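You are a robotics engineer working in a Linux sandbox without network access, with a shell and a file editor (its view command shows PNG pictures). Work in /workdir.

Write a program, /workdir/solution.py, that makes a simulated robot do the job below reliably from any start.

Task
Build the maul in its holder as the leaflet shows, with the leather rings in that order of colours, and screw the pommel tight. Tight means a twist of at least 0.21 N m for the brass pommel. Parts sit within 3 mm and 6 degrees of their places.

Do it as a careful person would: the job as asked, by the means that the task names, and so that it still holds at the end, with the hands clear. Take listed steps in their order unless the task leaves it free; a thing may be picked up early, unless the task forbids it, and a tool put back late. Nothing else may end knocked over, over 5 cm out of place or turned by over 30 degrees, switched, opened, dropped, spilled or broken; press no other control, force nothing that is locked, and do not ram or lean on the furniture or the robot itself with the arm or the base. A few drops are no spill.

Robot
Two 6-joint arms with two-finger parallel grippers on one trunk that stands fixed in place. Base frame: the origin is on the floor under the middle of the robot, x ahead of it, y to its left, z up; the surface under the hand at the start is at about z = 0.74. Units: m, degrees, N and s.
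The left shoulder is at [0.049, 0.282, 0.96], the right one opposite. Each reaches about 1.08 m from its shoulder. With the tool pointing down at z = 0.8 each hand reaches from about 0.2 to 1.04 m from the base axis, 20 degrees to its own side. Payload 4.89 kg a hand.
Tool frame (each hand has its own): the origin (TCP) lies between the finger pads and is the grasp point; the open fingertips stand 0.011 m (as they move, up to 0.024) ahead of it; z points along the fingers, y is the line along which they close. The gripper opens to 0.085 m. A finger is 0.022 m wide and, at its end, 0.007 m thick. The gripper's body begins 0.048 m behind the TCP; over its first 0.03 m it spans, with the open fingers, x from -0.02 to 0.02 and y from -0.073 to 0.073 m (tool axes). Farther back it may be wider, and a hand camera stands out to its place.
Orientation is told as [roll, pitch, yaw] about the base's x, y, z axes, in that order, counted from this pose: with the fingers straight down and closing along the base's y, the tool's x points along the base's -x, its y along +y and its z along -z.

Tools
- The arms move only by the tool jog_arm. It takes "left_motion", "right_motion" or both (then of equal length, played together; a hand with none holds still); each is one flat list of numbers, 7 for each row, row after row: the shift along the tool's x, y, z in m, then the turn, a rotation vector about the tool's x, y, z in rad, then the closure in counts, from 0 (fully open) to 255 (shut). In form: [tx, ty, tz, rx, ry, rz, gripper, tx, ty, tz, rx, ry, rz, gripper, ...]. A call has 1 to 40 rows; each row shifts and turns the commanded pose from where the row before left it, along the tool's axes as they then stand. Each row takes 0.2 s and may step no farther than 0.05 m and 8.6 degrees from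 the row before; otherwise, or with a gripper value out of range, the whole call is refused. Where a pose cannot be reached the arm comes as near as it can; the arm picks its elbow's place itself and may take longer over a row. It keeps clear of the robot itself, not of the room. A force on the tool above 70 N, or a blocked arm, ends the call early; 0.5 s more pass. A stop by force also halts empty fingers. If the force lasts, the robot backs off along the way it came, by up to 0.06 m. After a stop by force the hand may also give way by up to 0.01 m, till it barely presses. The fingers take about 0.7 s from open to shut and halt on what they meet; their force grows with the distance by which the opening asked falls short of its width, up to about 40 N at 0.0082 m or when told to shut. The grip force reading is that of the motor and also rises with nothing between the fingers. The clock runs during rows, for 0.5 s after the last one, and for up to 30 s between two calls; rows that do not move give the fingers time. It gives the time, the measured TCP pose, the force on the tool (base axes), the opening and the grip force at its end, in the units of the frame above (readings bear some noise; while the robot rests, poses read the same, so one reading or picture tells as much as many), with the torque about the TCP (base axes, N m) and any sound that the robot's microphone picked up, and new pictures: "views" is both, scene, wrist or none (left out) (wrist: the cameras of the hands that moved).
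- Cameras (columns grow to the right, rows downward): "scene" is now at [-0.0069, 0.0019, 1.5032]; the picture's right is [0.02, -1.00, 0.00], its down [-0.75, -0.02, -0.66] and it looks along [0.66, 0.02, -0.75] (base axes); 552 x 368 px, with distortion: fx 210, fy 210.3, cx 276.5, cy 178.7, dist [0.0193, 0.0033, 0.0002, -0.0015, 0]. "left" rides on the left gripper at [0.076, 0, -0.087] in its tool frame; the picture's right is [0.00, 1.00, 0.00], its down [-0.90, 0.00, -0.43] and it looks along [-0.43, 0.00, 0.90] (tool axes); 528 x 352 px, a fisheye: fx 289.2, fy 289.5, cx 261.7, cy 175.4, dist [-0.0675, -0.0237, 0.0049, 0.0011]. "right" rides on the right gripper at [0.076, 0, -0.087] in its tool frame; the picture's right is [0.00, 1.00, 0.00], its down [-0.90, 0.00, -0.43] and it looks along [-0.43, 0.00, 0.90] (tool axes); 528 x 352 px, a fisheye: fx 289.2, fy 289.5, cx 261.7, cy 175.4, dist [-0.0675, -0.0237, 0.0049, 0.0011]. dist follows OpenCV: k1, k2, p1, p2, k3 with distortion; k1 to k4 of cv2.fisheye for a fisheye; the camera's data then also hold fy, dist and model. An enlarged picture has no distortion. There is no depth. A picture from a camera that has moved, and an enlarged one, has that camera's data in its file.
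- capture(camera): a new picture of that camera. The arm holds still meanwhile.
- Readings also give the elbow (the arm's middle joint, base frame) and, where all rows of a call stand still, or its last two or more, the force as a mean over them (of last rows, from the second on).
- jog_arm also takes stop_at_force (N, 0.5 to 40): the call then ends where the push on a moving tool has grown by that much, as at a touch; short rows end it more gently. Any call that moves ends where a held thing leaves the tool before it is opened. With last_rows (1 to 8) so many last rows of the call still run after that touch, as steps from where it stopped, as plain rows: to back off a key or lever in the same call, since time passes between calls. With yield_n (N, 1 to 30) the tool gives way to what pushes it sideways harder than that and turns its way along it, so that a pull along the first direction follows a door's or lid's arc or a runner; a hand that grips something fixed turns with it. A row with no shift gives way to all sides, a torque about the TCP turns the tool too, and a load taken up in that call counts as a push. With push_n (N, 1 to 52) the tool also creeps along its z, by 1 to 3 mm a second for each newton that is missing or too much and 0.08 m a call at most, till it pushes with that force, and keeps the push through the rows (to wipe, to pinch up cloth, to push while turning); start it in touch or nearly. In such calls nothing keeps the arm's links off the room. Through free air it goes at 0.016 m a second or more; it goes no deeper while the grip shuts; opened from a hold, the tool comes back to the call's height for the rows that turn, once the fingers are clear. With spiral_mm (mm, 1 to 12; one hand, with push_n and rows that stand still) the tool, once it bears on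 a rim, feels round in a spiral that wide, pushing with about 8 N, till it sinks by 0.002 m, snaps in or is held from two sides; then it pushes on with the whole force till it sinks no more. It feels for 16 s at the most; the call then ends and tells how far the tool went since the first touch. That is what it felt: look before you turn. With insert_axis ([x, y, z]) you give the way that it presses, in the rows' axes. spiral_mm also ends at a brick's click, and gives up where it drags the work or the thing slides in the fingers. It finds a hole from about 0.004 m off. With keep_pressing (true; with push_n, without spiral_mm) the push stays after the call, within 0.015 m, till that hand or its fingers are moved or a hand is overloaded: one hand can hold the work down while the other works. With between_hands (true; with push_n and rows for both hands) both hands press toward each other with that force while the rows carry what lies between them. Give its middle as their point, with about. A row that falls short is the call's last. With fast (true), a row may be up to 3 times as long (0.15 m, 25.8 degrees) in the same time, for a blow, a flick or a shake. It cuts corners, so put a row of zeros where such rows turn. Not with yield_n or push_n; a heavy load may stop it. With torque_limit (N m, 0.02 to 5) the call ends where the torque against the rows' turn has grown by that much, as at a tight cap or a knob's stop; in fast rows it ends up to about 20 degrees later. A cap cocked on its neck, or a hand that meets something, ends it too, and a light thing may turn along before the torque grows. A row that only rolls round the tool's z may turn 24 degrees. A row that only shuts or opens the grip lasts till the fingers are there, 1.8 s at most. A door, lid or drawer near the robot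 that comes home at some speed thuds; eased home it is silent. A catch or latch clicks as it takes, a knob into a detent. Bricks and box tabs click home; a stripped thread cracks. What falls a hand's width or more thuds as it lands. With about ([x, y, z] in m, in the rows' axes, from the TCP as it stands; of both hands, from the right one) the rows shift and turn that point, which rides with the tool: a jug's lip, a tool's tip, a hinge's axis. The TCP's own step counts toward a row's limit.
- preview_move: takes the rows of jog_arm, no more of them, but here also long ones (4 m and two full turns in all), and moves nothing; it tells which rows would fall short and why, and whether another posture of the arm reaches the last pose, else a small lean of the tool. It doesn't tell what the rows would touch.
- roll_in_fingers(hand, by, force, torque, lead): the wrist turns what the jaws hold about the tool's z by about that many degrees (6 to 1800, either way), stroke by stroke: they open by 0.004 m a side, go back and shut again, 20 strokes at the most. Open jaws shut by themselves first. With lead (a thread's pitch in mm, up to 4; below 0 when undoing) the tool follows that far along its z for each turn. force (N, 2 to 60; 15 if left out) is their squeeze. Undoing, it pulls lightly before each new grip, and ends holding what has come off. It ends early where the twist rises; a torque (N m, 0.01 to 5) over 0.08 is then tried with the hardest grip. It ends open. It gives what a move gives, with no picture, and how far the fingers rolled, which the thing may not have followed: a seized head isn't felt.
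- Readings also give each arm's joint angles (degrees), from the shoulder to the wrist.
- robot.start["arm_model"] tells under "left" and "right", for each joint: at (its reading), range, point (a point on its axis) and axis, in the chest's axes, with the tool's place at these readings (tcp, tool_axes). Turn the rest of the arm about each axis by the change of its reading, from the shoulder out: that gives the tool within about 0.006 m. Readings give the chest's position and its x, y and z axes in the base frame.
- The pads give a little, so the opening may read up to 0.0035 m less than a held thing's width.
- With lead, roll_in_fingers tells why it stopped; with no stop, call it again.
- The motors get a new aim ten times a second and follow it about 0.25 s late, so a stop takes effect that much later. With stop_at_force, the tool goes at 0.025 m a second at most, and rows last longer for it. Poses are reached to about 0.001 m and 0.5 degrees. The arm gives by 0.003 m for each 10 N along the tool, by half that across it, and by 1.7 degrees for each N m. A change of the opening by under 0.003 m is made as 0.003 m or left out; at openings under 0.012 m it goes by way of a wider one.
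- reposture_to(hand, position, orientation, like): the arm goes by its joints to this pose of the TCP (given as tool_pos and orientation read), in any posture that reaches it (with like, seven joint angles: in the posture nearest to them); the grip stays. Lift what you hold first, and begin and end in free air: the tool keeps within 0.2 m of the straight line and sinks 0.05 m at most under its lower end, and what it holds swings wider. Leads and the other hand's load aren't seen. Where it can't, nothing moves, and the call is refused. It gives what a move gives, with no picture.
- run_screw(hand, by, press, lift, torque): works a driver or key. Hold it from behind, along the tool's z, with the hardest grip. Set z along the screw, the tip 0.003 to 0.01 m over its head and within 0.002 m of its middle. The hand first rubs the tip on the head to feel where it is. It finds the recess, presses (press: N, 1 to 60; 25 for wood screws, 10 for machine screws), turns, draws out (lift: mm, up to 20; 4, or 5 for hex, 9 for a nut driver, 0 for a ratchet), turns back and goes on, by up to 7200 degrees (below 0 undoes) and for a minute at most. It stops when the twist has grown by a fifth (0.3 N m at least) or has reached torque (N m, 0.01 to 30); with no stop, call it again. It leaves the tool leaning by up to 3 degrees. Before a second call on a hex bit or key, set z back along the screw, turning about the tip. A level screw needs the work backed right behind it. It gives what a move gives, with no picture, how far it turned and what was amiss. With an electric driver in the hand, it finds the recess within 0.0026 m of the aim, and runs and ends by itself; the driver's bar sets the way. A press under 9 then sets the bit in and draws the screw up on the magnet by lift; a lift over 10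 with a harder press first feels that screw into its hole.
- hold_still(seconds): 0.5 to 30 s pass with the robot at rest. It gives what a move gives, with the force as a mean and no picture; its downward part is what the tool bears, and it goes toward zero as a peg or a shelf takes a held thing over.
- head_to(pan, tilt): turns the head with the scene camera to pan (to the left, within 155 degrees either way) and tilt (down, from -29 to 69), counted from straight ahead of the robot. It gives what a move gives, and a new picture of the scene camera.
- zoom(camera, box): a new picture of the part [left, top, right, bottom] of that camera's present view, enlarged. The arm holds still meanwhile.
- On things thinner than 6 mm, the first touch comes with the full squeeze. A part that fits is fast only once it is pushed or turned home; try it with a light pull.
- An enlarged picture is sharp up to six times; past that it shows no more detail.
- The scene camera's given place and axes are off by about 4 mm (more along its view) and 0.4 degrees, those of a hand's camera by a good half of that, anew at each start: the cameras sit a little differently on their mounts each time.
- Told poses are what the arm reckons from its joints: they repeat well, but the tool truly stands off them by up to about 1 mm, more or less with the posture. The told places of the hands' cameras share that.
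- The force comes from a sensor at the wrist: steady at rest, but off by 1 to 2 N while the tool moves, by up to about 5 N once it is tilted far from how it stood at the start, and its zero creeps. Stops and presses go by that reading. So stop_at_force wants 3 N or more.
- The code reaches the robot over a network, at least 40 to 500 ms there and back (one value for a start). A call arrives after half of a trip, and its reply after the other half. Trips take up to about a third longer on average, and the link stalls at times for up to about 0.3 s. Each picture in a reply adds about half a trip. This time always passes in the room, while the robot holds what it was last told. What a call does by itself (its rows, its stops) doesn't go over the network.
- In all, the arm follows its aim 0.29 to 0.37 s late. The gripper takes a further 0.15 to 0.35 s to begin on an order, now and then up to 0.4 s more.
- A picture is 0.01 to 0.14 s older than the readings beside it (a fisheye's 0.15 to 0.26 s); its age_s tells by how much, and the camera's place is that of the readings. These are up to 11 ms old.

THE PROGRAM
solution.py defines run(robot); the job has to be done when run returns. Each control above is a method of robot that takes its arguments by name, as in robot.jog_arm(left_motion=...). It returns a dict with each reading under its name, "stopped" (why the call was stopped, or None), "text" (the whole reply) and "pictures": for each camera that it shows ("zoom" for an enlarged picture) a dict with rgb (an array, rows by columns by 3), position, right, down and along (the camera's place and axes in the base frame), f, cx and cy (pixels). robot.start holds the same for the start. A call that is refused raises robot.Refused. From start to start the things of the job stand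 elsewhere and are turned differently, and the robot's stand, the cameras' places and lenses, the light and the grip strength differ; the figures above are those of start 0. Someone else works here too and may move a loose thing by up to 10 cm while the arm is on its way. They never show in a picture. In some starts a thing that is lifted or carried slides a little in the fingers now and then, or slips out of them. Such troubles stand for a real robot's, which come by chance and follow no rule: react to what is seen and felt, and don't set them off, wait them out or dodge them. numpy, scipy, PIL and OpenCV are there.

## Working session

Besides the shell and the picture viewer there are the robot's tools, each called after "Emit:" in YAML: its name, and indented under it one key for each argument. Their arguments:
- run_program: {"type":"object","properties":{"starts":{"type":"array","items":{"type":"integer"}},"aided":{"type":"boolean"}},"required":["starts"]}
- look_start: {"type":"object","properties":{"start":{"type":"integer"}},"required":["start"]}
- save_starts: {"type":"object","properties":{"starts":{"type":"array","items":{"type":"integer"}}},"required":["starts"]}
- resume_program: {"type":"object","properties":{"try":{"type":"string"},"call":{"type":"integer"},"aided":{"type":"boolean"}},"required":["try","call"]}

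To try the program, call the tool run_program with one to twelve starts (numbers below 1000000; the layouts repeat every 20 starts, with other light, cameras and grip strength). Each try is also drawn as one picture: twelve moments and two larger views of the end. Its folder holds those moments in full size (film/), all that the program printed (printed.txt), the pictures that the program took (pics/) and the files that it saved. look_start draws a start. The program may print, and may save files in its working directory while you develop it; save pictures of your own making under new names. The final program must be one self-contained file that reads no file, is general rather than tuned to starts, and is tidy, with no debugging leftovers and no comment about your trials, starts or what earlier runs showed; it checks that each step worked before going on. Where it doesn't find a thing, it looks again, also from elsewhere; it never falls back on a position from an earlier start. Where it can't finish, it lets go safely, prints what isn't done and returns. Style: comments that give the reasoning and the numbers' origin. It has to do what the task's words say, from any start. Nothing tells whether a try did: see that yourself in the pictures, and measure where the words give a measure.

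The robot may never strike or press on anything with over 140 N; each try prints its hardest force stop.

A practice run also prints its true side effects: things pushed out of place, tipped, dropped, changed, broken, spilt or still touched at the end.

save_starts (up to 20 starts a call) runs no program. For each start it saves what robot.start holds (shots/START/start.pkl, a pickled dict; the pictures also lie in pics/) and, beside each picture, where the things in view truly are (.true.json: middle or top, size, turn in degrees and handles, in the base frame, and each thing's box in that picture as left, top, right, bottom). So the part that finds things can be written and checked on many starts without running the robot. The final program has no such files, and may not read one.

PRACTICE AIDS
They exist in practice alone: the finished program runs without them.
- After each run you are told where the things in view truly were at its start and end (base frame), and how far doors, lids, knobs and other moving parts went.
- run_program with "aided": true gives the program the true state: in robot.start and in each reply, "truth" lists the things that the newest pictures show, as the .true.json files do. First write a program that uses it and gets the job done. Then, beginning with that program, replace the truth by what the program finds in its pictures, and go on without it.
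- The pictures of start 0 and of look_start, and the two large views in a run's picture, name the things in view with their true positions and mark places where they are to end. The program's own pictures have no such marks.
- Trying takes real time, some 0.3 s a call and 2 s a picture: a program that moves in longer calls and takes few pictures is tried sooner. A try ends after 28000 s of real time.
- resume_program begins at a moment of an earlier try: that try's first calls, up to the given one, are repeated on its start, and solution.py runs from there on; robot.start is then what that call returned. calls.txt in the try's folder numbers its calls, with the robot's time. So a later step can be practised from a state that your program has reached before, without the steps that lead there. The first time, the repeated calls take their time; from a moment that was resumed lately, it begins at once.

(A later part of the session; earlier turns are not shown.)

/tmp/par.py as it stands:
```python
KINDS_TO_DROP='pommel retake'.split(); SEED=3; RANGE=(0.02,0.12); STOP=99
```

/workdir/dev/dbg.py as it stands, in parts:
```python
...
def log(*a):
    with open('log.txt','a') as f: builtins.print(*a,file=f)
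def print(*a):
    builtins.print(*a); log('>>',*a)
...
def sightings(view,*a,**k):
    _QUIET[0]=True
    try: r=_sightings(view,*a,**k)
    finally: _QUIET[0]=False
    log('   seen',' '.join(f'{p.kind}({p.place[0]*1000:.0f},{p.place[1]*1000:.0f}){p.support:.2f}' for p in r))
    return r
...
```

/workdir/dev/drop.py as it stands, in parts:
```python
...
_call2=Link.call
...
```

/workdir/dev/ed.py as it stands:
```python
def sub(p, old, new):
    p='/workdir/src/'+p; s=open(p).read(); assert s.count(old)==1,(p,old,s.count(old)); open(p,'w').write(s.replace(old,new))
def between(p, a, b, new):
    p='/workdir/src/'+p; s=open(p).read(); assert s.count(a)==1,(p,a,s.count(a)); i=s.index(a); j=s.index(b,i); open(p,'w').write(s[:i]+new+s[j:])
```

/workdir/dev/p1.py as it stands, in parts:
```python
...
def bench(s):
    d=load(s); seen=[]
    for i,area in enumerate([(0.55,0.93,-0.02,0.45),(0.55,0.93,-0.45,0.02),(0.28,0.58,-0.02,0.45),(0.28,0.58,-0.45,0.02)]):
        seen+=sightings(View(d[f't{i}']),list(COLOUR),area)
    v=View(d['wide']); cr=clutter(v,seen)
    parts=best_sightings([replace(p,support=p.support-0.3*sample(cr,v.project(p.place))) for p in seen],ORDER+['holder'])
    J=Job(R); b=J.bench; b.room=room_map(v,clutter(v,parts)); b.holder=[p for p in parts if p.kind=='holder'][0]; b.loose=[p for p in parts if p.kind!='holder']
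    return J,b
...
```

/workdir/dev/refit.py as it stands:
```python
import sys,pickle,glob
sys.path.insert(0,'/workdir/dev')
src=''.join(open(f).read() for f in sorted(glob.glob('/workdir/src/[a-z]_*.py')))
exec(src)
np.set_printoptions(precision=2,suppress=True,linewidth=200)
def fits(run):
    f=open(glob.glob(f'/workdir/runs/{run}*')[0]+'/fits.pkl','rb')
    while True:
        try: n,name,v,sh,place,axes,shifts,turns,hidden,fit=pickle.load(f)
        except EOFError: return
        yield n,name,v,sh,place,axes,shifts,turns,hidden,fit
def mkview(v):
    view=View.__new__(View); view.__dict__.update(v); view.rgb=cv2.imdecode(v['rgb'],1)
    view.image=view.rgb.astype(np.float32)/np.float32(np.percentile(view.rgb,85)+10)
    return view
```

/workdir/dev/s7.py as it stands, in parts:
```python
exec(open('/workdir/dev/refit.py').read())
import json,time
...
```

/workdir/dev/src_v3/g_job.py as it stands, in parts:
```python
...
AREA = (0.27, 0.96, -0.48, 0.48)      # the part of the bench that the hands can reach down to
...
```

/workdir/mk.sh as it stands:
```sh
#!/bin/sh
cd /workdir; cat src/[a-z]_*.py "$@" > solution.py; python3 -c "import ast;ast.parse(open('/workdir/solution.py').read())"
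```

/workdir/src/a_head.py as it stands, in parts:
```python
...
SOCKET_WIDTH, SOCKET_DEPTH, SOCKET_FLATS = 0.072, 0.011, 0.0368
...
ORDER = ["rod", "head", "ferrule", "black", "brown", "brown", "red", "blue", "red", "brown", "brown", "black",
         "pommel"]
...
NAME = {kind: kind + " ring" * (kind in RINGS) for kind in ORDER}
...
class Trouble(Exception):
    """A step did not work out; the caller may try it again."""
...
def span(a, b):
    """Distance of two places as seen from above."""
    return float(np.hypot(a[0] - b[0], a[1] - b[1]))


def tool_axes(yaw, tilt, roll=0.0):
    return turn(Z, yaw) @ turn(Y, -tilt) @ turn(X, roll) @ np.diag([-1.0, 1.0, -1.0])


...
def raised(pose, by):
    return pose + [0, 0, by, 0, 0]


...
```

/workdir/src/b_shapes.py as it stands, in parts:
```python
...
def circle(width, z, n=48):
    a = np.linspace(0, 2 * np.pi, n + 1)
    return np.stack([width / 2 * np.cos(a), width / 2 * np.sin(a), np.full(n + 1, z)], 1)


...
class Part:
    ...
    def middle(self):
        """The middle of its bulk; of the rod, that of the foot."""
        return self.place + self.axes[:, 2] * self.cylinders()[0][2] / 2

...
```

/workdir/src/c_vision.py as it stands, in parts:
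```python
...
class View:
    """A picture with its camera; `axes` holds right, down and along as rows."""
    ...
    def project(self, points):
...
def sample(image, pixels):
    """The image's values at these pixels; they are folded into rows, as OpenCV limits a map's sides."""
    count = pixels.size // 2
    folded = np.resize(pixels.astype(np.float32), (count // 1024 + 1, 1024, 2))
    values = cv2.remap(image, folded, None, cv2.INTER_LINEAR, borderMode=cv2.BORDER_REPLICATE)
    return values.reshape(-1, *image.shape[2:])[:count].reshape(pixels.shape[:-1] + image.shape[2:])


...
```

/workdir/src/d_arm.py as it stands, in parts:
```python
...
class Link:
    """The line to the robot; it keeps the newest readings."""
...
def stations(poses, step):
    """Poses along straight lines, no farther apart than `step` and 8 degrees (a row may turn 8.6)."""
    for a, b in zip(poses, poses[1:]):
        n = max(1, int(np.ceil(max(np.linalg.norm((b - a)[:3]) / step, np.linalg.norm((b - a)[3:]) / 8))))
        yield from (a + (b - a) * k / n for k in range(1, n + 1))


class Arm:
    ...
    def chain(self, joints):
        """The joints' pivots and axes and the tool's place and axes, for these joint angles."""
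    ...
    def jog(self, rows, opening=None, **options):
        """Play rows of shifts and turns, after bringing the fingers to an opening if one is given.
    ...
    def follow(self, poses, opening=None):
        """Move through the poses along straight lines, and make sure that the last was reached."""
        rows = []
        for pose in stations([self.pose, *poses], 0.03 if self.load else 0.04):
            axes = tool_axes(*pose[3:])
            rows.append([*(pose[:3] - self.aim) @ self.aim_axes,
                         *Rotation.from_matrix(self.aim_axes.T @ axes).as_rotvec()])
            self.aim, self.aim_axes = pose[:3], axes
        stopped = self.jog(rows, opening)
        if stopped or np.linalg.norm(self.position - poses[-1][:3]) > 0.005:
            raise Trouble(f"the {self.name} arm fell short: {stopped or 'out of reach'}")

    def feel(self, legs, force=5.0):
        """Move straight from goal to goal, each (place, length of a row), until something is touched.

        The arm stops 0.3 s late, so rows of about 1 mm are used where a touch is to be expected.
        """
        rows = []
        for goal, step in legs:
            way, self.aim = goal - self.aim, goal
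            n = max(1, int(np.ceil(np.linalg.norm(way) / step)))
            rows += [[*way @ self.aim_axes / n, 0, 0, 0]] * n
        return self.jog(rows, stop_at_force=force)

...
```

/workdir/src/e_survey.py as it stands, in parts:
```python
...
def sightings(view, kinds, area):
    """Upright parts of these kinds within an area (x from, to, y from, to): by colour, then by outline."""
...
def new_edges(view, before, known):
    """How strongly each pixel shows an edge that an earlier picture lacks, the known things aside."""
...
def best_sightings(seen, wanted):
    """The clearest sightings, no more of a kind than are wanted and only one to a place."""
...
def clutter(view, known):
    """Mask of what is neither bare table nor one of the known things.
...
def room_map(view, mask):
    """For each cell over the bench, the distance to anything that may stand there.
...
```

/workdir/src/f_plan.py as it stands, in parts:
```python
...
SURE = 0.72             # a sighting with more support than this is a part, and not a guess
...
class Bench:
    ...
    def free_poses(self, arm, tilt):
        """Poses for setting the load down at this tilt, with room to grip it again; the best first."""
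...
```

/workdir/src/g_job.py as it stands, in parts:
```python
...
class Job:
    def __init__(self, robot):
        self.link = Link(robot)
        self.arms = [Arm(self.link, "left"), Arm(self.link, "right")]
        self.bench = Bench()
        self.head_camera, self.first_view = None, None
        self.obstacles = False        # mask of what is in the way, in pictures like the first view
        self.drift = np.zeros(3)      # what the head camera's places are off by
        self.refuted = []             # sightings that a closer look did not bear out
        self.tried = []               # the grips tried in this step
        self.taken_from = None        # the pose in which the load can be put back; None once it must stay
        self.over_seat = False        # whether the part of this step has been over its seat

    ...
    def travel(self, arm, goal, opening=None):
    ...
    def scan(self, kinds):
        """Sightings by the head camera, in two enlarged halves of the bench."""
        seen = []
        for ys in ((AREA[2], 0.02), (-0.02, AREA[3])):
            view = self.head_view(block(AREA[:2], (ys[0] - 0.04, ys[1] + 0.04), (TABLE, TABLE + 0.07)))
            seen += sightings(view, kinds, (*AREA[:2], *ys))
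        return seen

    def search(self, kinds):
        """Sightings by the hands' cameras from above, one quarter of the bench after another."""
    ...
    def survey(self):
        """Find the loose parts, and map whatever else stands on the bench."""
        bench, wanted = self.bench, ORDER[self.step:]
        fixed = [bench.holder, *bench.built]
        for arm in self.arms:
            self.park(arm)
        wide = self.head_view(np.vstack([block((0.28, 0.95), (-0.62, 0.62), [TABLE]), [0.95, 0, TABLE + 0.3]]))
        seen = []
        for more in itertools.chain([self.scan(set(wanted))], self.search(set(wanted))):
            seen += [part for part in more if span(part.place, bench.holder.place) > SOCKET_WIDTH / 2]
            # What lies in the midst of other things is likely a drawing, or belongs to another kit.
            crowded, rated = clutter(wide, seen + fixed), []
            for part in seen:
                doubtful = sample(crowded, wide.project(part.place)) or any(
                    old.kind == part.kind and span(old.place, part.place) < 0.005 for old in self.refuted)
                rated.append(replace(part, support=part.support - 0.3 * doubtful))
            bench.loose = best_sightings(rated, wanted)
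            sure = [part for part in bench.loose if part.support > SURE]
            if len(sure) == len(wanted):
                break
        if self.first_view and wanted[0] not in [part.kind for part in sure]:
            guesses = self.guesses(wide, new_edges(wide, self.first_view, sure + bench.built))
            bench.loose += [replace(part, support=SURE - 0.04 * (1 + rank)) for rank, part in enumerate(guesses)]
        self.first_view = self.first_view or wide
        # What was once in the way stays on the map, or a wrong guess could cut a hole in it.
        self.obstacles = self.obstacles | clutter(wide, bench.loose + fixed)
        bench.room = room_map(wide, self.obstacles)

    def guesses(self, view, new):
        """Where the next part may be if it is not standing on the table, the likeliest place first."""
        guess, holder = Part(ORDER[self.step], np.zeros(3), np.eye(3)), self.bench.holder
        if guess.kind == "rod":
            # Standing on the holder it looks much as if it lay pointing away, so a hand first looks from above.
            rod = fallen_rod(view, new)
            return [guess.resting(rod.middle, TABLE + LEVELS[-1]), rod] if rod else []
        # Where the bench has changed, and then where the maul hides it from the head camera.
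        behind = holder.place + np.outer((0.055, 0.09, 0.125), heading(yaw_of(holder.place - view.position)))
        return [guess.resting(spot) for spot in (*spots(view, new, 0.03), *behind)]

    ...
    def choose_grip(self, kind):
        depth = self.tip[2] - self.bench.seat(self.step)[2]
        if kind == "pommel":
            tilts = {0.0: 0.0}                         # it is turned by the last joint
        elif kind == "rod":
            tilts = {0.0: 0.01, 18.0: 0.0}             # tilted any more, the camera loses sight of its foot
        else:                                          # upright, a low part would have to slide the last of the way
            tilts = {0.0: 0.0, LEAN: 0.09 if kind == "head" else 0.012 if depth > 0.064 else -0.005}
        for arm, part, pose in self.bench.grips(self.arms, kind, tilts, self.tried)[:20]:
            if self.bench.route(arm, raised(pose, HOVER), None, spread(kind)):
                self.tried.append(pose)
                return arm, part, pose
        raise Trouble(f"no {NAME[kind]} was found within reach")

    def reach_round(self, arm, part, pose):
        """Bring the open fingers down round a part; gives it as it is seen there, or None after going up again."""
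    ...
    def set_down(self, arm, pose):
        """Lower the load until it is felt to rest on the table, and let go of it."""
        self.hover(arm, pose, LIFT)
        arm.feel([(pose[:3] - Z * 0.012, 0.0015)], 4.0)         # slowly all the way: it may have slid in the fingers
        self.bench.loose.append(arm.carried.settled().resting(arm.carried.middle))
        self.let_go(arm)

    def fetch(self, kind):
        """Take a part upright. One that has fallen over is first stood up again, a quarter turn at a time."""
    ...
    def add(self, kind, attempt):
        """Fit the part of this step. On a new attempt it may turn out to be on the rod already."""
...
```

```bash
cd /workdir && cat > /tmp/e.py <<'EOF'
import sys; sys.path.insert(0,'/workdir/dev')
from ed import *
between('d_arm.py','''        rows = []
        for pose in stations([self.pose, *poses]''','''    def feel(''','''        for _ in range(2):        # half a degree in the tracked attitude puts the end of a long way 5 mm off
            rows = []
            for pose in stations([self.pose, *poses], 0.03 if self.load else 0.04):
                axes = tool_axes(*pose[3:])
                rows.append([*(pose[:3] - self.aim) @ self.aim_axes,
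                             *Rotation.from_matrix(self.aim_axes.T @ axes).as_rotvec()])
                self.aim, self.aim_axes = pose[:3], axes
            stopped = self.jog(rows, opening)
            miss = np.linalg.norm(self.position - poses[-1][:3])
            if stopped or miss > 0.015:
                break
            if miss < 0.005:
                return
            poses, opening = poses[-1:], None
        raise Trouble(f"the {self.name} arm fell short: {stopped or 'out of reach'}")

''')
sub('g_job.py','''                doubtful = sample(crowded, wide.project(part.place)) or any(
                    old.kind == part.kind and span(old.place, part.place) < 0.005 for old in self.refuted)
                rated.append(replace(part, support=part.support - 0.3 * doubtful))
''','''                doubts = int(sample(crowded, wide.project(part.place))) + any(
                    old.kind == part.kind and span(old.place, part.place) < 0.008 for old in self.refuted)
                rated.append(replace(part, support=part.support - 0.3 * doubts))
''')
sub('g_job.py','''                return arm, part, pose
        raise Trouble(f"no {NAME[kind]} was found within reach")
''','''                return arm, part, pose
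        self.refuted += [part for part in self.bench.loose if part.kind == kind]
        raise Trouble(f"no {NAME[kind]} was found within reach")
''')
sub('g_job.py','''# sightings that a closer look did not bear out''','''# sightings that a closer look did not bear out, or that no hand can get to''')
EOF
python3 /tmp/e.py && cat > dev/topple.py <<'EOF'

# ---- topple test (development only)
ORDER[:]=[KIND]+[k for i,k in enumerate(ORDER) if i!=ORDER.index(KIND)]
_truth=[[]]; _call2=Link.call
def _c2(self,tool,**kw):
    r=_call2(self,tool,**kw)
    if tool=='zoom' and kw['camera']=='scene' and r.get('truth'): _truth[0]=_truth[0]+r['truth']
    return r
Link.call=_c2
_survey=Job.survey
def _s2(self):
    _truth[0]=[]; _survey(self)
    log('   TRUTH',*{f"{x['name']} {x['centre']} tilt {x.get('tilt')} yaw {x.get('yaw')}" for x in _truth[0] if KIND in x['name']})
    log('   LOOSE',*[f'{p.middle[:2]*1000} {p.support:.2f}' for p in self.bench.loose if p.kind==KIND])
Job.survey=_s2
class _Stop(BaseException): pass
_n=[0]
def _add(self,kind,attempt):
    if attempt: self.survey()
    arm=self.fetch(kind); log('FETCHED',arm.opening)
    if _n[0]>=len(DROPS):
        self.set_down(arm,self.taken_from); self.survey(); raise _Stop
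    tilt,height=DROPS[_n[0]]; _n[0]+=1
    p=self.bench.free_poses(arm,45.0)[0]; p[4]=tilt
    self.travel(arm,raised(p,height)); log('DROP',tilt,height); arm.jog([],arm.opening+0.012)
    raise Trouble('test drop')
Job.add=_add
_run3=run
def run(robot):
    try: _run3(robot)
    except _Stop: print('stopped as planned')
EOF
echo "KIND='pommel'; DROPS=[(62,0.04),(70,0.08),(50,0.12)]" > /tmp/par.py && ./mk.sh dev/dbg.py /tmp/par.py dev/topple.py
```

```text
(no output)
```

Emit:
run_program:
  starts: [4]
  aided: true

```text
start 4: the program ran to its end; ended at 295 s after 113 calls; force stops 0; side effects: none; picture: runs/033_start4/film.png
truly, at the start (base frame, m): core rod middle [0.701, -0.247, 0.84], turned -74.0 degrees; maul head middle [0.77, 0.163, 0.771], turned -153.0 degrees; brass ferrule middle [0.455, -0.072, 0.746], turned 101.0 degrees; leather ring middle [0.437, 0.004, 0.745], turned 54.0 degrees; leather ring middle [0.671, 0.162, 0.745], turned 155.0 degrees; leather ring middle [0.657, 0.091, 0.745], turned 124.0 degrees; leather ring middle [0.587, 0.09, 0.745], turned 96.0 degrees; leather ring middle [0.611, -0.223, 0.745], turned -113.0 degrees; leather ring middle [0.569, -0.017, 0.745], turned -8.0 degrees; leather ring middle [0.418, 0.075, 0.745], turned 15.0 degrees; leather ring middle [0.576, -0.121, 0.745], turned 47.0 degrees; leather ring middle [0.526, 0.128, 0.745], turned 12.0 degrees; brass pommel middle [0.689, -0.162, 0.752], turned -75.0 degrees; silver concho middle [0.705, 0.282, 0.762], turned 90.0 degrees; pony jaw middle [0.558, -0.439, 0.831], turned -90.0 degrees; leather rosette middle [0.705, 0.344, 0.759], turned -90.0 degrees
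truly, at the end (base frame, m): core rod middle [0.701, -0.247, 0.84], turned -74.0 degrees; maul head middle [0.77, 0.163, 0.771], turned -153.0 degrees; brass ferrule middle [0.455, -0.072, 0.746], turned 101.0 degrees; leather ring middle [0.437, 0.004, 0.745], turned 54.0 degrees; leather ring middle [0.671, 0.162, 0.745], turned 155.0 degrees; leather ring middle [0.657, 0.091, 0.745], turned 124.0 degrees; leather ring middle [0.587, 0.09, 0.745], turned 96.0 degrees; leather ring middle [0.611, -0.223, 0.745], turned -113.0 degrees; leather ring middle [0.569, -0.017, 0.745], turned -8.0 degrees; leather ring middle [0.418, 0.075, 0.745], turned 15.0 degrees; leather ring middle [0.576, -0.121, 0.745], turned 47.0 degrees; leather ring middle [0.526, 0.128, 0.745], turned 12.0 degrees; brass pommel middle [0.438, -0.129, 0.752], turned -19.0 degrees; pony jaw middle [0.558, -0.439, 0.831], turned -90.0 degrees; pony jaw middle [0.48, -0.439, 0.831], turned -90.0 degrees; spacer block middle [0.402, -0.445, 0.793], turned -90.0 degrees
Step 1, pommel: test drop.
Step 1, pommel: test drop.
Step 1, pommel: test drop.
Step 1, pommel: the right arm fell short: stopped in row 3 (right hand): the held thing left the tool; the commanded pose is now the measured one.
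stopped as planned
```

```bash
cd /workdir && grep -E "^(--|>>|DROP|FETCHED|   TRUTH|   LOOSE)" runs/033_start4/log.txt | cut -c1-130; echo "KIND='pommel'; DROPS=[(70,0.05),(74,0.09),(66,0.14)]" > /tmp/par.py && ./mk.sh dev/dbg.py /tmp/par.py dev/topple.py
```

```text
-- find_holder
-- survey
   TRUTH brass pommel [0.689, -0.162, 0.752] tilt 0 yaw -75.0
   LOOSE [ 688.41 -161.34] 1.00
-- take pommel
FETCHED 0.0316
DROP 62 0.04
>> Step 1, pommel: test drop.
-- survey
   TRUTH brass pommel [0.489, -0.201, 0.756] tilt 90 yaw -77.0
   LOOSE [ 489.91 -203.25] 0.88
-- take pommel
-- set_down left
-- take pommel
FETCHED 0.0313
DROP 70 0.08
>> Step 1, pommel: test drop.
-- survey
   TRUTH brass pommel [0.343, -0.138, 0.752] tilt 0 yaw -18.0
   LOOSE [ 340.21 -138.88] 1.00
-- take pommel
FETCHED 0.0316
DROP 50 0.12
>> Step 1, pommel: test drop.
-- survey
   TRUTH brass pommel [0.386, -0.141, 0.752] tilt 180 yaw -60.0
   LOOSE [ 387.12 -142.69] 0.97
-- take pommel
-- set_down right
-- take pommel
-- set_down right
-- take pommel
>> Step 1, pommel: the right arm fell short: stopped in row 3 (right hand): the held thing left the tool; the commanded pose is no
-- survey
   TRUTH brass pommel [0.437, -0.128, 0.752] tilt 0 yaw -19.0
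   LOOSE [ 434.36 -128.45] 1.00
-- take pommel
FETCHED 0.0316
-- set_down right
-- survey
   TRUTH brass pommel [0.438, -0.129, 0.752] tilt 0 yaw -19.0
   LOOSE [ 435.48 -128.84] 1.00
>> stopped as planned
```

Emit:
run_program:
  starts: [8,12,17]
  aided: true

```text
start 8: the program ran to its end; ended at 259 s after 103 calls; force stops 0; side effects: none; picture: runs/034_start8/film.png
truly, at the start (base frame, m): core rod middle [0.635, -0.305, 0.84], turned 157.0 degrees; maul head middle [0.714, 0.178, 0.771], turned 76.0 degrees; brass ferrule middle [0.443, -0.157, 0.746], turned 178.0 degrees; leather ring middle [0.714, -0.163, 0.745], turned -97.0 degrees; leather ring middle [0.6, 0.136, 0.745], turned 168.0 degrees; leather ring middle [0.559, -0.307, 0.745], turned -178.0 degrees; leather ring middle [0.598, 0.217, 0.745], turned -125.0 degrees; leather ring middle [0.61, -0.14, 0.745], turned -80.0 degrees; leather ring middle [0.457, -0.035, 0.745], turned -76.0 degrees; leather ring middle [0.714, -0.026, 0.745], turned -173.0 degrees; leather ring middle [0.703, -0.308, 0.745], turned 17.0 degrees; leather ring middle [0.465, 0.187, 0.745], turned 50.0 degrees; brass pommel middle [0.38, -0.098, 0.752], turned 145.0 degrees; silver concho middle [0.655, 0.282, 0.762], turned 90.0 degrees; pony jaw middle [0.508, -0.439, 0.831], turned -90.0 degrees; leather rosette middle [0.655, 0.344, 0.759], turned -90.0 degrees
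truly, at the end (base frame, m): core rod middle [0.635, -0.305, 0.84], turned 157.0 degrees; maul head middle [0.714, 0.178, 0.771], turned 76.0 degrees; brass ferrule middle [0.443, -0.157, 0.746], turned 178.0 degrees; leather ring middle [0.714, -0.163, 0.745], turned -97.0 degrees; leather ring middle [0.6, 0.136, 0.745], turned 168.0 degrees; leather ring middle [0.559, -0.307, 0.745], turned -178.0 degrees; leather ring middle [0.598, 0.217, 0.745], turned -125.0 degrees; leather ring middle [0.61, -0.14, 0.745], turned -80.0 degrees; leather ring middle [0.455, -0.034, 0.745], turned -76.0 degrees; leather ring middle [0.714, -0.026, 0.745], turned -173.0 degrees; leather ring middle [0.703, -0.308, 0.745], turned 17.0 degrees; leather ring middle [0.465, 0.187, 0.745], turned 50.0 degrees; brass pommel middle [0.422, -0.122, 0.752], turned -160.0 degrees; pony jaw middle [0.508, -0.439, 0.831], turned -90.0 degrees; pony jaw middle [0.43, -0.439, 0.831], turned -90.0 degrees; spacer block middle [0.352, -0.445, 0.793], turned -90.0 degrees
Step 1, pommel: the right arm fell short: out of reach.
Step 1, pommel: the right arm has no free way.
Step 1, pommel: test drop.
Step 1, pommel: no pommel was found within reach.
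stopped as planned

start 12: the program ran to its end; ended at 206 s after 82 calls; force stops 0; side effects: none; picture: runs/034_start12/film.png
truly, at the start (base frame, m): core rod middle [0.435, -0.149, 0.84], turned -125.0 degrees; maul head middle [0.514, 0.37, 0.771], turned -75.0 degrees; brass ferrule middle [0.572, -0.113, 0.746], turned 161.0 degrees; leather ring middle [0.724, -0.034, 0.745], turned 114.0 degrees; leather ring middle [0.444, 0.051, 0.745], turned 33.0 degrees; leather ring middle [0.445, 0.149, 0.745], turned -98.0 degrees; leather ring middle [0.513, 0.07, 0.745], turned -38.0 degrees; leather ring middle [0.63, -0.005, 0.745], turned 87.0 degrees; leather ring middle [0.501, 0.213, 0.745], turned 40.0 degrees; leather ring middle [0.369, 0.004, 0.745], turned -61.0 degrees; leather ring middle [0.59, 0.269, 0.745], turned -44.0 degrees; leather ring middle [0.672, 0.367, 0.745], turned -126.0 degrees; brass pommel middle [0.717, 0.182, 0.752], turned -111.0 degrees; pony jaw middle [0.508, -0.289, 0.831], turned -90.0 degrees; pony jaw middle [0.43, -0.289, 0.831], turned -90.0 degrees; silver concho middle [0.655, 0.432, 0.762], turned 90.0 degrees
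truly, at the end (base frame, m): core rod middle [0.435, -0.149, 0.84], turned -125.0 degrees; maul head middle [0.514, 0.37, 0.771], turned -75.0 degrees; brass ferrule middle [0.572, -0.113, 0.746], turned 161.0 degrees; leather ring middle [0.724, -0.034, 0.745], turned 114.0 degrees; leather ring middle [0.444, 0.051, 0.745], turned 33.0 degrees; leather ring middle [0.445, 0.149, 0.745], turned -98.0 degrees; leather ring middle [0.513, 0.07, 0.745], turned -38.0 degrees; leather ring middle [0.63, -0.005, 0.745], turned 87.0 degrees; leather ring middle [0.501, 0.213, 0.745], turned 40.0 degrees; leather ring middle [0.369, 0.004, 0.745], turned -61.0 degrees; leather ring middle [0.59, 0.269, 0.745], turned -44.0 degrees; leather ring middle [0.672, 0.367, 0.745], turned -126.0 degrees; brass pommel middle [0.396, 0.188, 0.752], turned -14.0 degrees; pony jaw middle [0.508, -0.289, 0.831], turned -90.0 degrees; pony jaw middle [0.43, -0.289, 0.831], turned -90.0 degrees; stitching pony leaflet middle [0.699, -0.545, 0.873], turned -90.0 degrees
Step 1, pommel: the left arm has no free way.
Step 1, pommel: the pommel is no longer where it was seen.
Step 1, pommel: the left arm has no free way.
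Step 1, pommel: test drop.
stopped as planned

start 17: the program ran to its end; ended at 154 s after 73 calls; force stops 0; side effects: none; picture: runs/034_start17/film.png
truly, at the start (base frame, m): core rod middle [0.803, -0.051, 0.84], turned -115.0 degrees; maul head middle [0.476, -0.001, 0.771], turned -87.0 degrees; brass ferrule middle [0.675, -0.221, 0.746], turned 119.0 degrees; leather ring middle [0.701, -0.059, 0.745], turned 39.0 degrees; leather ring middle [0.827, 0.114, 0.745], turned 97.0 degrees; leather ring middle [0.688, -0.124, 0.745], turned 177.0 degrees; leather ring middle [0.514, -0.109, 0.745], turned 59.0 degrees; leather ring middle [0.599, 0.024, 0.745], turned 44.0 degrees; leather ring middle [0.564, -0.044, 0.745], turned -94.0 degrees; leather ring middle [0.672, 0.227, 0.745], turned 81.0 degrees; leather ring middle [0.74, -0.218, 0.745], turned -28.0 degrees; leather ring middle [0.766, 0.132, 0.745], turned -165.0 degrees; brass pommel middle [0.766, -0.121, 0.752], turned 25.0 degrees; pony jaw middle [0.608, -0.389, 0.831], turned -90.0 degrees; pony jaw middle [0.53, -0.389, 0.831], turned -90.0 degrees; silver concho middle [0.755, 0.332, 0.762], turned 90.0 degrees
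truly, at the end (base frame, m): core rod middle [0.803, -0.051, 0.84], turned -115.0 degrees; maul head middle [0.476, -0.001, 0.771], turned -87.0 degrees; brass ferrule middle [0.675, -0.221, 0.746], turned 119.0 degrees; leather ring middle [0.701, -0.059, 0.745], turned 39.0 degrees; leather ring middle [0.827, 0.114, 0.745], turned 97.0 degrees; leather ring middle [0.688, -0.124, 0.745], turned 177.0 degrees; leather ring middle [0.514, -0.109, 0.745], turned 59.0 degrees; leather ring middle [0.599, 0.024, 0.745], turned 44.0 degrees; leather ring middle [0.564, -0.044, 0.745], turned -94.0 degrees; leather ring middle [0.672, 0.227, 0.745], turned 81.0 degrees; leather ring middle [0.74, -0.218, 0.745], turned -28.0 degrees; leather ring middle [0.766, 0.132, 0.745], turned -165.0 degrees; brass pommel middle [0.559, 0.306, 0.752], turned 31.0 degrees; pony jaw middle [0.53, -0.389, 0.831], turned -90.0 degrees; pony jaw middle [0.608, -0.389, 0.831], turned -90.0 degrees; spacer block middle [0.452, -0.395, 0.793], turned -90.0 degrees
Step 1, pommel: test drop.
Step 1, pommel: the left arm has no free way.
Step 1, pommel: test drop.
stopped as planned
```

```bash
cd /workdir && for s in 8 12 17; do echo "== $s"; grep -E "^(-- take|-- set|>>|DROP|FETCHED|   TRUTH)" runs/034_start$s/log.txt | sed 's/brass pommel //; s/Step 1, pommel: //' | cut -c1-70 | tr '\n' ';'; echo; done; grep -n -B8 "no pommel was found" runs/034_start8/log.txt | cut -c1-200
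```

```text
== 8
   TRUTH [0.38, -0.098, 0.752] tilt 0 yaw 145.0;-- take pommel;FETCHED 0.0313;>> the right arm fell short: out of reach.;-- set_down right;   TRUTH [0.38, -0.099, 0.752] tilt 0 yaw 149.0;-- take pommel;FETCHED 0.0304;>> the right arm has no free way.;-- set_down right;   TRUTH [0.38, -0.099, 0.752] tilt 0 yaw 149.0;-- take pommel;FETCHED 0.0304;DROP 66 0.14;>> test drop.;   TRUTH [0.421, -0.039, 0.756] tilt 90 yaw -179.0;-- take pommel;>> no pommel was found within reach.;   TRUTH [0.421, -0.039, 0.756] tilt 90 yaw -179.0;-- take pommel;-- set_down left;-- take pommel;FETCHED 0.0313;-- set_down right;   TRUTH [0.422, -0.122, 0.752] tilt 0 yaw -160.0;>> stopped as planned;
== 12
   TRUTH [0.717, 0.182, 0.752] tilt 0 yaw -111.0;-- take pommel;FETCHED 0.0312;>> the left arm has no free way.;-- set_down left;   TRUTH [0.718, 0.183, 0.752] tilt 0 yaw -112.0;-- take pommel;>> the pommel is no longer where it was seen.;   TRUTH [0.647, 0.233, 0.752] tilt 0 yaw -108.0;-- take pommel;FETCHED 0.0307;>> the left arm has no free way.;-- set_down left;   TRUTH [0.648, 0.233, 0.752] tilt 0 yaw -108.0;-- take pommel;FETCHED 0.0307;DROP 66 0.14;>> test drop.;   TRUTH [0.396, 0.187, 0.752] tilt 0 yaw -14.0;-- take pommel;FETCHED 0.0317;-- set_down left;   TRUTH [0.396, 0.188, 0.752] tilt 0 yaw -14.0;>> stopped as planned;
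== 17
   TRUTH [0.766, -0.121, 0.752] tilt 0 yaw 25.0;-- take pommel;FETCHED 0.0313;DROP 70 0.05;>> test drop.;   TRUTH [0.55, 0.193, 0.752] tilt 0 yaw 34.0;-- take pommel;FETCHED 0.0307;>> the left arm has no free way.;-- set_down left;   TRUTH [0.551, 0.194, 0.752] tilt 0 yaw 34.0;-- take pommel;FETCHED 0.0307;DROP 66 0.14;>> test drop.;   TRUTH [0.558, 0.305, 0.752] tilt 0 yaw 31.0;-- take pommel;FETCHED 0.0304;-- set_down left;   TRUTH [0.559, 0.306, 0.752] tilt 0 yaw 31.0;>> stopped as planned;
88-#62 135.6 jog_ l [ 520.4  440.5 1121.4] [0.2, -0.1, -0.2] F [0.1, 0.4, -0.5] T [-0.05, 0.0, -0.03] w 0.0853 0.0   
89-   seen head(715,179)0.82 brown(715,-25)0.90 brown(602,137)0.87
90-#63 140.1 jog_ r [ 679.8 -198.9 1099.6] [-0.2, 0.0, 0.2] F [-0.7, -0.6, -0.5] T [0.08, -0.12, -0.01] w 0.0853 0.0   
91-#65 142.9 jog_ r [ 520.1 -439.7 1120.6] [-0.1, -0.1, 0.1] F [-0.6, 0.1, -0.6] T [0.0, -0.08, 0.02] w 0.0853 0.0   
92-   seen rod(636,-305)0.79 brown(715,-26)0.87 brown(704,-308)0.86 brown(561,-307)0.81 blue(611,-140)0.88 black(714,-163)0.82 black(819,-214)0.69 black(821,-220)0.70
93-   TRUTH brass pommel [0.421, -0.039, 0.756] tilt 90 yaw -179.0
94-   LOOSE [ 846.63 -230.  ] 1.00
95--- take pommel
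96:>> Step 1, pommel: no pommel was found within reach.
```

```bash
cd /workdir && cat > /tmp/e.py <<'EOF'
import sys; sys.path.insert(0,'/workdir/dev')
from ed import *
between('g_job.py','''        seen = []
        for more in itertools.chain([self.scan(set(wanted))]''','''    def guesses(''','''        from_head, seen = self.scan(set(wanted)), []
        if self.first_view is None:
            self.first_view, self.crowded = wide, clutter(wide, from_head + fixed)
        for more in itertools.chain([from_head], self.search(set(wanted))):
            for part in more:
                # What lies in the midst of other things is likely a drawing, or belongs to another kit.
                doubts = int(sample(self.crowded, wide.project(part.place))) + any(
                    old.kind == part.kind and span(old.place, part.place) < 0.008 for old in self.refuted)
                if span(part.place, bench.holder.place) > SOCKET_WIDTH / 2:
                    seen.append(replace(part, support=part.support - 0.3 * doubts))
            bench.loose = best_sightings(seen, wanted)
            sure = [part for part in bench.loose if part.support > SURE]
            if len(sure) == len(wanted):
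                break
        if wide is not self.first_view and wanted[0] not in [part.kind for part in sure]:
            guesses = self.guesses(wide, new_edges(wide, self.first_view, sure + bench.built))
            bench.loose += [replace(part, support=SURE - 0.04 * (1 + rank)) for rank, part in enumerate(guesses)]
        # What was in the way at first stays on the map, or a wrong guess could cut a hole in it.
        bench.room = room_map(wide, self.crowded | clutter(wide, bench.loose + fixed))

''')
sub('g_job.py','''        self.obstacles = False        # mask of what is in the way, in pictures like the first view
''','''        self.crowded = None           # mask of the other things on the bench, in the first view
''')
EOF
python3 /tmp/e.py && cat > /tmp/t.py <<'EOF'
# offline: first-survey choice in all saved runs with full starts
exec(open('/workdir/dev/refit.py').read())
import json,re,os
def load(f):
    d=json.load(open(f+'.json')); d=d.get('camera',d); d['rgb']=cv2.imread(f+'.png')[...,::-1].copy(); return View(d)
done=set()
for run in sorted(glob.glob('/workdir/runs/0[23]*'))[::-1]:
    s=run.split('start')[1]
    if s in done or not os.path.exists(run+'/log.txt'): continue
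    L=open(run+'/log.txt').read()
    m=[x for x in re.findall(r'holder sup ([\d.]+) at \[([^\]]*)\] d \[([^\]]*)\]',L) if float(x[0])>0.72]
    if not m: continue
    at,d=(np.array(x.split(),float)/1000 for x in m[0][1:]); at[2]=0.752; d[2]=0
    vs=[load(f[:-4]) for f in sorted(glob.glob(run+'/pics/*_zoom.png'))[:20]]
    k=next((i for i,v in enumerate(vs) if v.size[0]==552 and v.focal[0]<400),None)
    if k is None: continue
    done.add(s)
    for v in vs: v.position=v.position+d
    wide=vs[k]; seen=[]
    for v,ys in ((vs[k+1],(-0.48,0.02)),(vs[k+2],(-0.02,0.48))): seen+=sightings(v,set(ORDER),(*AREA[:2],*ys))
    cr=clutter(wide,seen+[Part('holder',at,np.eye(3))])
    r=[replace(p,support=p.support-0.3*int(sample(cr,wide.project(p.place)))) for p in seen if span(p.place,at)>0.036]
    best=best_sightings(r,ORDER)
    rest=[p for p in r if all(span(p.place,q.place)>0.025 for q in best)]
    print(s,len(best),'weakest',[f'{p.kind}{p.support:.2f}' for p in best[-2:]],'false',[f'{p.kind}({p.place[0]*1000:.0f},{p.place[1]*1000:.0f}){p.support:.2f}' for p in sorted(rest,key=lambda p:-p.support)[:2]],flush=True)
EOF
python3 /tmp/t.py
```

```text
8 13 weakest ['brown0.86', 'black0.85'] false ['pommel(847,-230)0.70', 'black(644,-22)0.69']
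17 13 weakest ['black0.93', 'red0.93'] false ['pommel(764,363)0.83', 'pommel(764,322)0.73']
12 13 weakest ['brown0.84', 'brown0.81'] false ['pommel(662,422)0.76', 'pommel(831,3)0.70']
4 13 weakest ['brown0.84', 'black0.81'] false ['pommel(887,-197)0.70', 'brown(618,21)0.66']
7 13 weakest ['brown0.87', 'black0.86'] false ['black(904,-296)0.50', 'ferrule(900,-293)0.48']
2 13 weakest ['brown0.83', 'black0.81'] false ['pommel(661,372)0.71', 'pommel(836,-96)0.70']
16 13 weakest ['brown0.86', 'brown0.85'] false ['pommel(890,-149)0.70', 'brown(611,26)0.68']
13 13 weakest ['brown0.81', 'black0.80'] false ['pommel(890,-3)0.70', 'pommel(890,-3)0.70']
11 13 weakest ['brown0.87', 'red0.76'] false ['pommel(892,-69)0.70', 'ferrule(896,-69)0.53']
9 13 weakest ['brown0.85', 'black0.81'] false ['pommel(817,-130)0.70', 'black(642,29)0.67']
6 13 weakest ['black0.80', 'brown0.80'] false ['pommel(663,361)0.72', 'pommel(836,-145)0.70']
5 11 weakest ['brown0.84', 'black0.81'] false ['pommel(663,365)0.74', 'pommel(833,-127)0.70']
14 13 weakest ['brown0.86', 'brown0.85'] false ['pommel(664,425)0.72', 'pommel(845,-44)0.70']
10 13 weakest ['black0.80', 'head0.76'] false ['pommel(842,-113)0.89', 'ferrule(846,-115)0.85']
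1 13 weakest ['brown0.88', 'brown0.86'] false ['pommel(715,422)0.73', 'pommel(714,462)0.72']
3 13 weakest ['brown0.80', 'pommel0.75'] false ['pommel(843,-81)0.70', 'black(641,33)0.69']
19 13 weakest ['brown0.82', 'black0.81'] false ['head(843,402)0.71', 'pommel(876,-154)0.70']
18 13 weakest ['brown0.83', 'brown0.80'] false ['pommel(760,368)0.81', 'brown(659,-7)0.74']
```

```bash
cd /workdir && sed -i "s/if s in done or not/if s not in ('3','10','5','17') or s in done or not/" /tmp/t.py && cat >> /tmp/t.py <<'EOF'
    im=wide.rgb[...,::-1].copy(); im[cr>0]=im[cr>0]*0.75+np.array([0,0,64])
    for p in best: cv2.circle(im,tuple(wide.project(p.place).astype(int)),2,(0,255,0),-1)
    globals().setdefault('ims',[]).append(im[30:330,60:500]); print([(p.kind,(p.place[:2]*1000).round(),p.support) for p in r if p.kind=='pommel'])
cv2.imwrite('/workdir/pics/v.png',cv2.resize(np.vstack([np.hstack(ims[:2]),np.hstack(ims[2:])]),None,fx=1.5,fy=1.5))
EOF
python3 /tmp/t.py | sed 's/array//g'
```

```text
17 13 weakest ['red0.93', 'black0.93'] false ['pommel(764,363)0.83', 'pommel(764,322)0.73']
[('pommel', ([ 951., -155.]), 0.7), ('pommel', ([ 767., -125.]), 1.0), ('pommel', ([ 767., -125.]), 1.0), ('pommel', ([764., 363.]), 0.835), ('pommel', ([764., 322.]), 0.73)]
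5 11 weakest ['brown0.84', 'black0.81'] false ['pommel(663,365)0.74', 'pommel(833,-127)0.70']
[('pommel', ([ 833., -127.]), 0.7), ('pommel', ([494.,   4.]), 1.0), ('pommel', ([494.,   4.]), 1.0), ('pommel', ([494.,   4.]), 1.0), ('pommel', ([663., 365.]), 0.745), ('pommel', ([663., 323.]), 0.665)]
10 13 weakest ['black0.80', 'head0.76'] false ['pommel(842,-113)0.89', 'ferrule(846,-115)0.85']
[('pommel', ([ 842., -113.]), 0.885), ('pommel', ([ 400., -151.]), 1.0), ('pommel', ([ 524., -415.]), 0.69), ('pommel', ([664., 417.]), 0.415)]
3 13 weakest ['brown0.80', 'pommel0.75'] false ['pommel(843,-81)0.70', 'black(641,33)0.69']
[('pommel', ([843., -81.]), 0.7), ('pommel', ([737., -83.]), 0.75), ('pommel', ([ 749., -221.]), 0.66), ('pommel', ([ 749., -221.]), 0.655), ('pommel', ([657., 319.]), 0.675)]
```

View /workdir/pics/v.png

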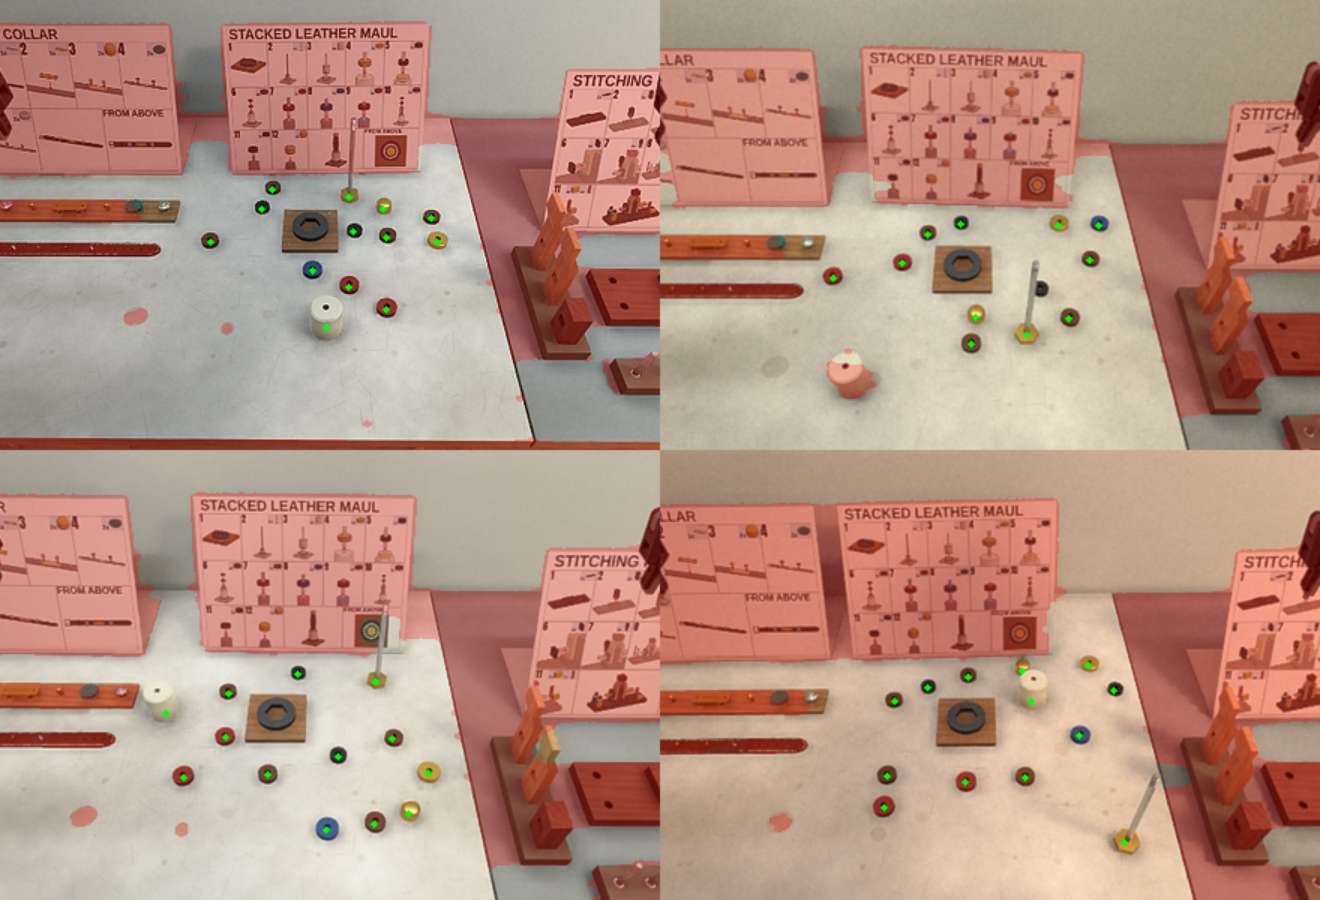

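```bash
cd /workdir && cat > /tmp/e.py <<'EOF'
import sys; sys.path.insert(0,'/workdir/dev')
from ed import *
between('g_job.py','''        from_head, seen = self.scan(set(wanted)), []''','''    def guesses(''','''        seen = []
        for more in itertools.chain([self.scan(set(wanted))], self.search(set(wanted))):
            seen += [part for part in more if span(part.place, bench.holder.place) > SOCKET_WIDTH / 2]
            # What lies in the midst of other things is likely a drawing, or belongs to another kit.
            crowded, rated = clutter(wide, seen + fixed) | self.obstacles, []
            for part in seen:
                doubts = int(sample(crowded, wide.project(part.place))) + any(
                    old.kind == part.kind and span(old.place, part.place) < 0.008 for old in self.refuted)
                rated.append(replace(part, support=part.support - 0.3 * doubts))
            bench.loose = best_sightings(rated, wanted)
            sure = [part for part in bench.loose if part.support > SURE]
            if len(sure) == len(wanted):
                break
        if self.first_view and wanted[0] not in [part.kind for part in sure]:
            guesses = self.guesses(wide, new_edges(wide, self.first_view, sure + bench.built))
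            bench.loose += [replace(part, support=SURE - 0.04 * (1 + rank)) for rank, part in enumerate(guesses)]
        self.first_view = self.first_view or wide
        # What was once in the way stays on the map, or a wrong guess could cut a hole in it.
        self.obstacles = self.obstacles | clutter(wide, bench.loose + fixed)
        bench.room = room_map(wide, self.obstacles)

''')
sub('g_job.py','''        self.crowded = None           # mask of the other things on the bench, in the first view
''','''        self.obstacles = False        # mask of what is in the way, in pictures like the first view
''')
EOF
python3 /tmp/e.py && ls shots | head -30 | tr '\n' ' '; ls dev; python3 - <<'EOF'
import json
print(open('/workdir/shots/0/pics/000_scene.true.json').read()[:600]) if __import__('os').path.exists('/workdir/shots/0/pics/000_scene.true.json') else print(__import__('os').listdir('/workdir/shots/0'))
EOF
```

```text
0 1 10 11 12 13 14 15 16 17 18 19 2 3 4 5 6 7 8 9 base.py
cal.pkl
cal1.py
cal2.py
cal3.py
calf.pkl
dbg.py
drop.py
e1.py
e2.py
e3.py
e4.py
e5.py
e6.py
e7.py
e8.py
ed.py
fit0.py
geo.py
k1.py
l1.py
lib0.py
lib1.py
mkdrop.sh
mont.py
p1.py
p2.py
p3.py
r1.py
r2.py
r3.py
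r4.py
r5.py
r6.py
refit.py
s1.py
s2.py
s3.py
s4.py
s5.py
s6.py
s7.py
slides.py
src_v1
src_v2
src_v3
topple.py
{"time_s": 0.0, "things": [{"name": "core rod", "centre": [0.671, 0.141, 0.84], "size": [0.042, 0.036, 0.199], "yaw": -3.0, "tilt": 0, "foot_top_z": [0.74, 0.939], "box": [243, 145, 253, 180]}, {"name": "maul head", "centre": [0.557, 0.194, 0.771], "size": [0.054, 0.054, 0.062], "yaw": -12.0, "tilt": 0, "foot_top_z": [0.74, 0.802], "box": [226, 184, 240, 200]}, {"name": "brass ferrule", "centre": [0.684, -0.113, 0.746], "size": [0.039, 0.039, 0.012], "yaw": 171.0, "tilt": 0, "foot_top_z": [0.74, 0.752], "box": [297, 171, 305, 179]}, {"name": "leather ring", "centre": [0.607, -0.087, 0.745], "s
```

```bash
cd /workdir && cat > /tmp/t.py <<'EOF'
exec(open('/workdir/dev/refit.py').read())
import json,re,os
def load(f):
    d=json.load(open(f+'.json')); d=d.get('camera',d); d['rgb']=cv2.imread(f+'.png')[...,::-1].copy(); return View(d)
for s in range(20):
    t=json.load(open(f'/workdir/shots/{s}/pics/000_scene.true.json'))['things']
    print(s,[round(x['size'][0]*1000) for x in t if x['name']=='leather ring'],end='; ')
ims={}
for run in sorted(glob.glob('/workdir/runs/0*'))[::-1]:
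    s=int(run.split('start')[1].split('_')[0]) if 'start' in run else -1
    if s in ims or not os.path.exists(run+'/log.txt'): continue
    L=open(run+'/log.txt').read()
    m=[x for x in re.findall(r'holder sup ([\d.]+) at \[([^\]]*)\] d \[([^\]]*)\]',L) if float(x[0])>0.72]
    if not m: continue
    at=np.array(m[0][1].split(),float)/1000
    vs=[load(f[:-4]) for f in sorted(glob.glob(run+'/pics/*_zoom.png'))[:20]]
    v=next((v for v in vs if v.size[0]==552 and v.focal[0]<400),None)
    if v is None: continue
    ims[s]=v,at
print(sorted(ims))
out=[]
for s in sorted(ims):
    v,at=ims[s]
    u=v.project(np.array([at[0]+0.2,at[1]-0.02,0.74])).astype(int)
    c=v.rgb[max(0,u[1]-125):u[1]+5,max(0,u[0]-90):u[0]+90,::-1].astype(float)
    c=np.clip(c/np.percentile(c.reshape(-1,3),70,axis=0)*215,0,255).astype(np.uint8)
    c=cv2.resize(c,(360,260),interpolation=cv2.INTER_CUBIC); cv2.putText(c,str(s),(2,255),0,0.6,(0,0,255),2); out.append(c)
out+=[out[0]*0]*(20-len(out))
cv2.imwrite('/workdir/pics/v.png',np.vstack([np.hstack(out[k:k+4]) for k in range(0,20,4)]))
EOF
python3 /tmp/t.py
```

```text
0 [31, 34, 34, 36, 37, 36, 34, 34, 31]; 1 [31, 34, 34, 36, 37, 36, 34, 34, 31]; 2 [31, 34, 34, 36, 37, 36, 34, 34, 31]; 3 [31, 34, 34, 36, 37, 36, 34, 34, 31]; 4 [31, 34, 34, 36, 37, 36, 34, 34, 31]; 5 [31, 34, 34, 36, 37, 36, 34, 34, 31]; 6 [31, 34, 34, 36, 37, 36, 34, 34, 31]; 7 [31, 34, 34, 36, 37, 36, 34, 34, 31]; 8 [31, 34, 34, 36, 37, 36, 34, 34, 31]; 9 [31, 34, 34, 36, 37, 36, 34, 34, 31]; 10 [31, 34, 34, 36, 37, 36, 34, 34, 31]; 11 [31, 34, 34, 36, 37, 36, 34, 34, 31]; 12 [31, 34, 34, 36, 37, 36, 34, 34, 31]; 13 [31, 34, 34, 36, 37, 36, 34, 34, 31]; 14 [31, 34, 34, 36, 37, 36, 34, 34, 31]; 15 [31, 34, 34, 36, 37, 36, 34, 34, 31]; 16 [31, 34, 34, 36, 37, 36, 34, 34, 31]; 17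 [31, 34, 34, 36, 37, 36, 34, 34, 31]; 18 [31, 34, 34, 36, 37, 36, 34, 34, 31]; 19 [31, 34, 34, 36, 37, 36, 34, 34, 31]; [1, 2, 3, 4, 5, 6, 7, 8, 9, 10, 11, 12, 13, 14, 15, 16, 17, 18, 19]
```

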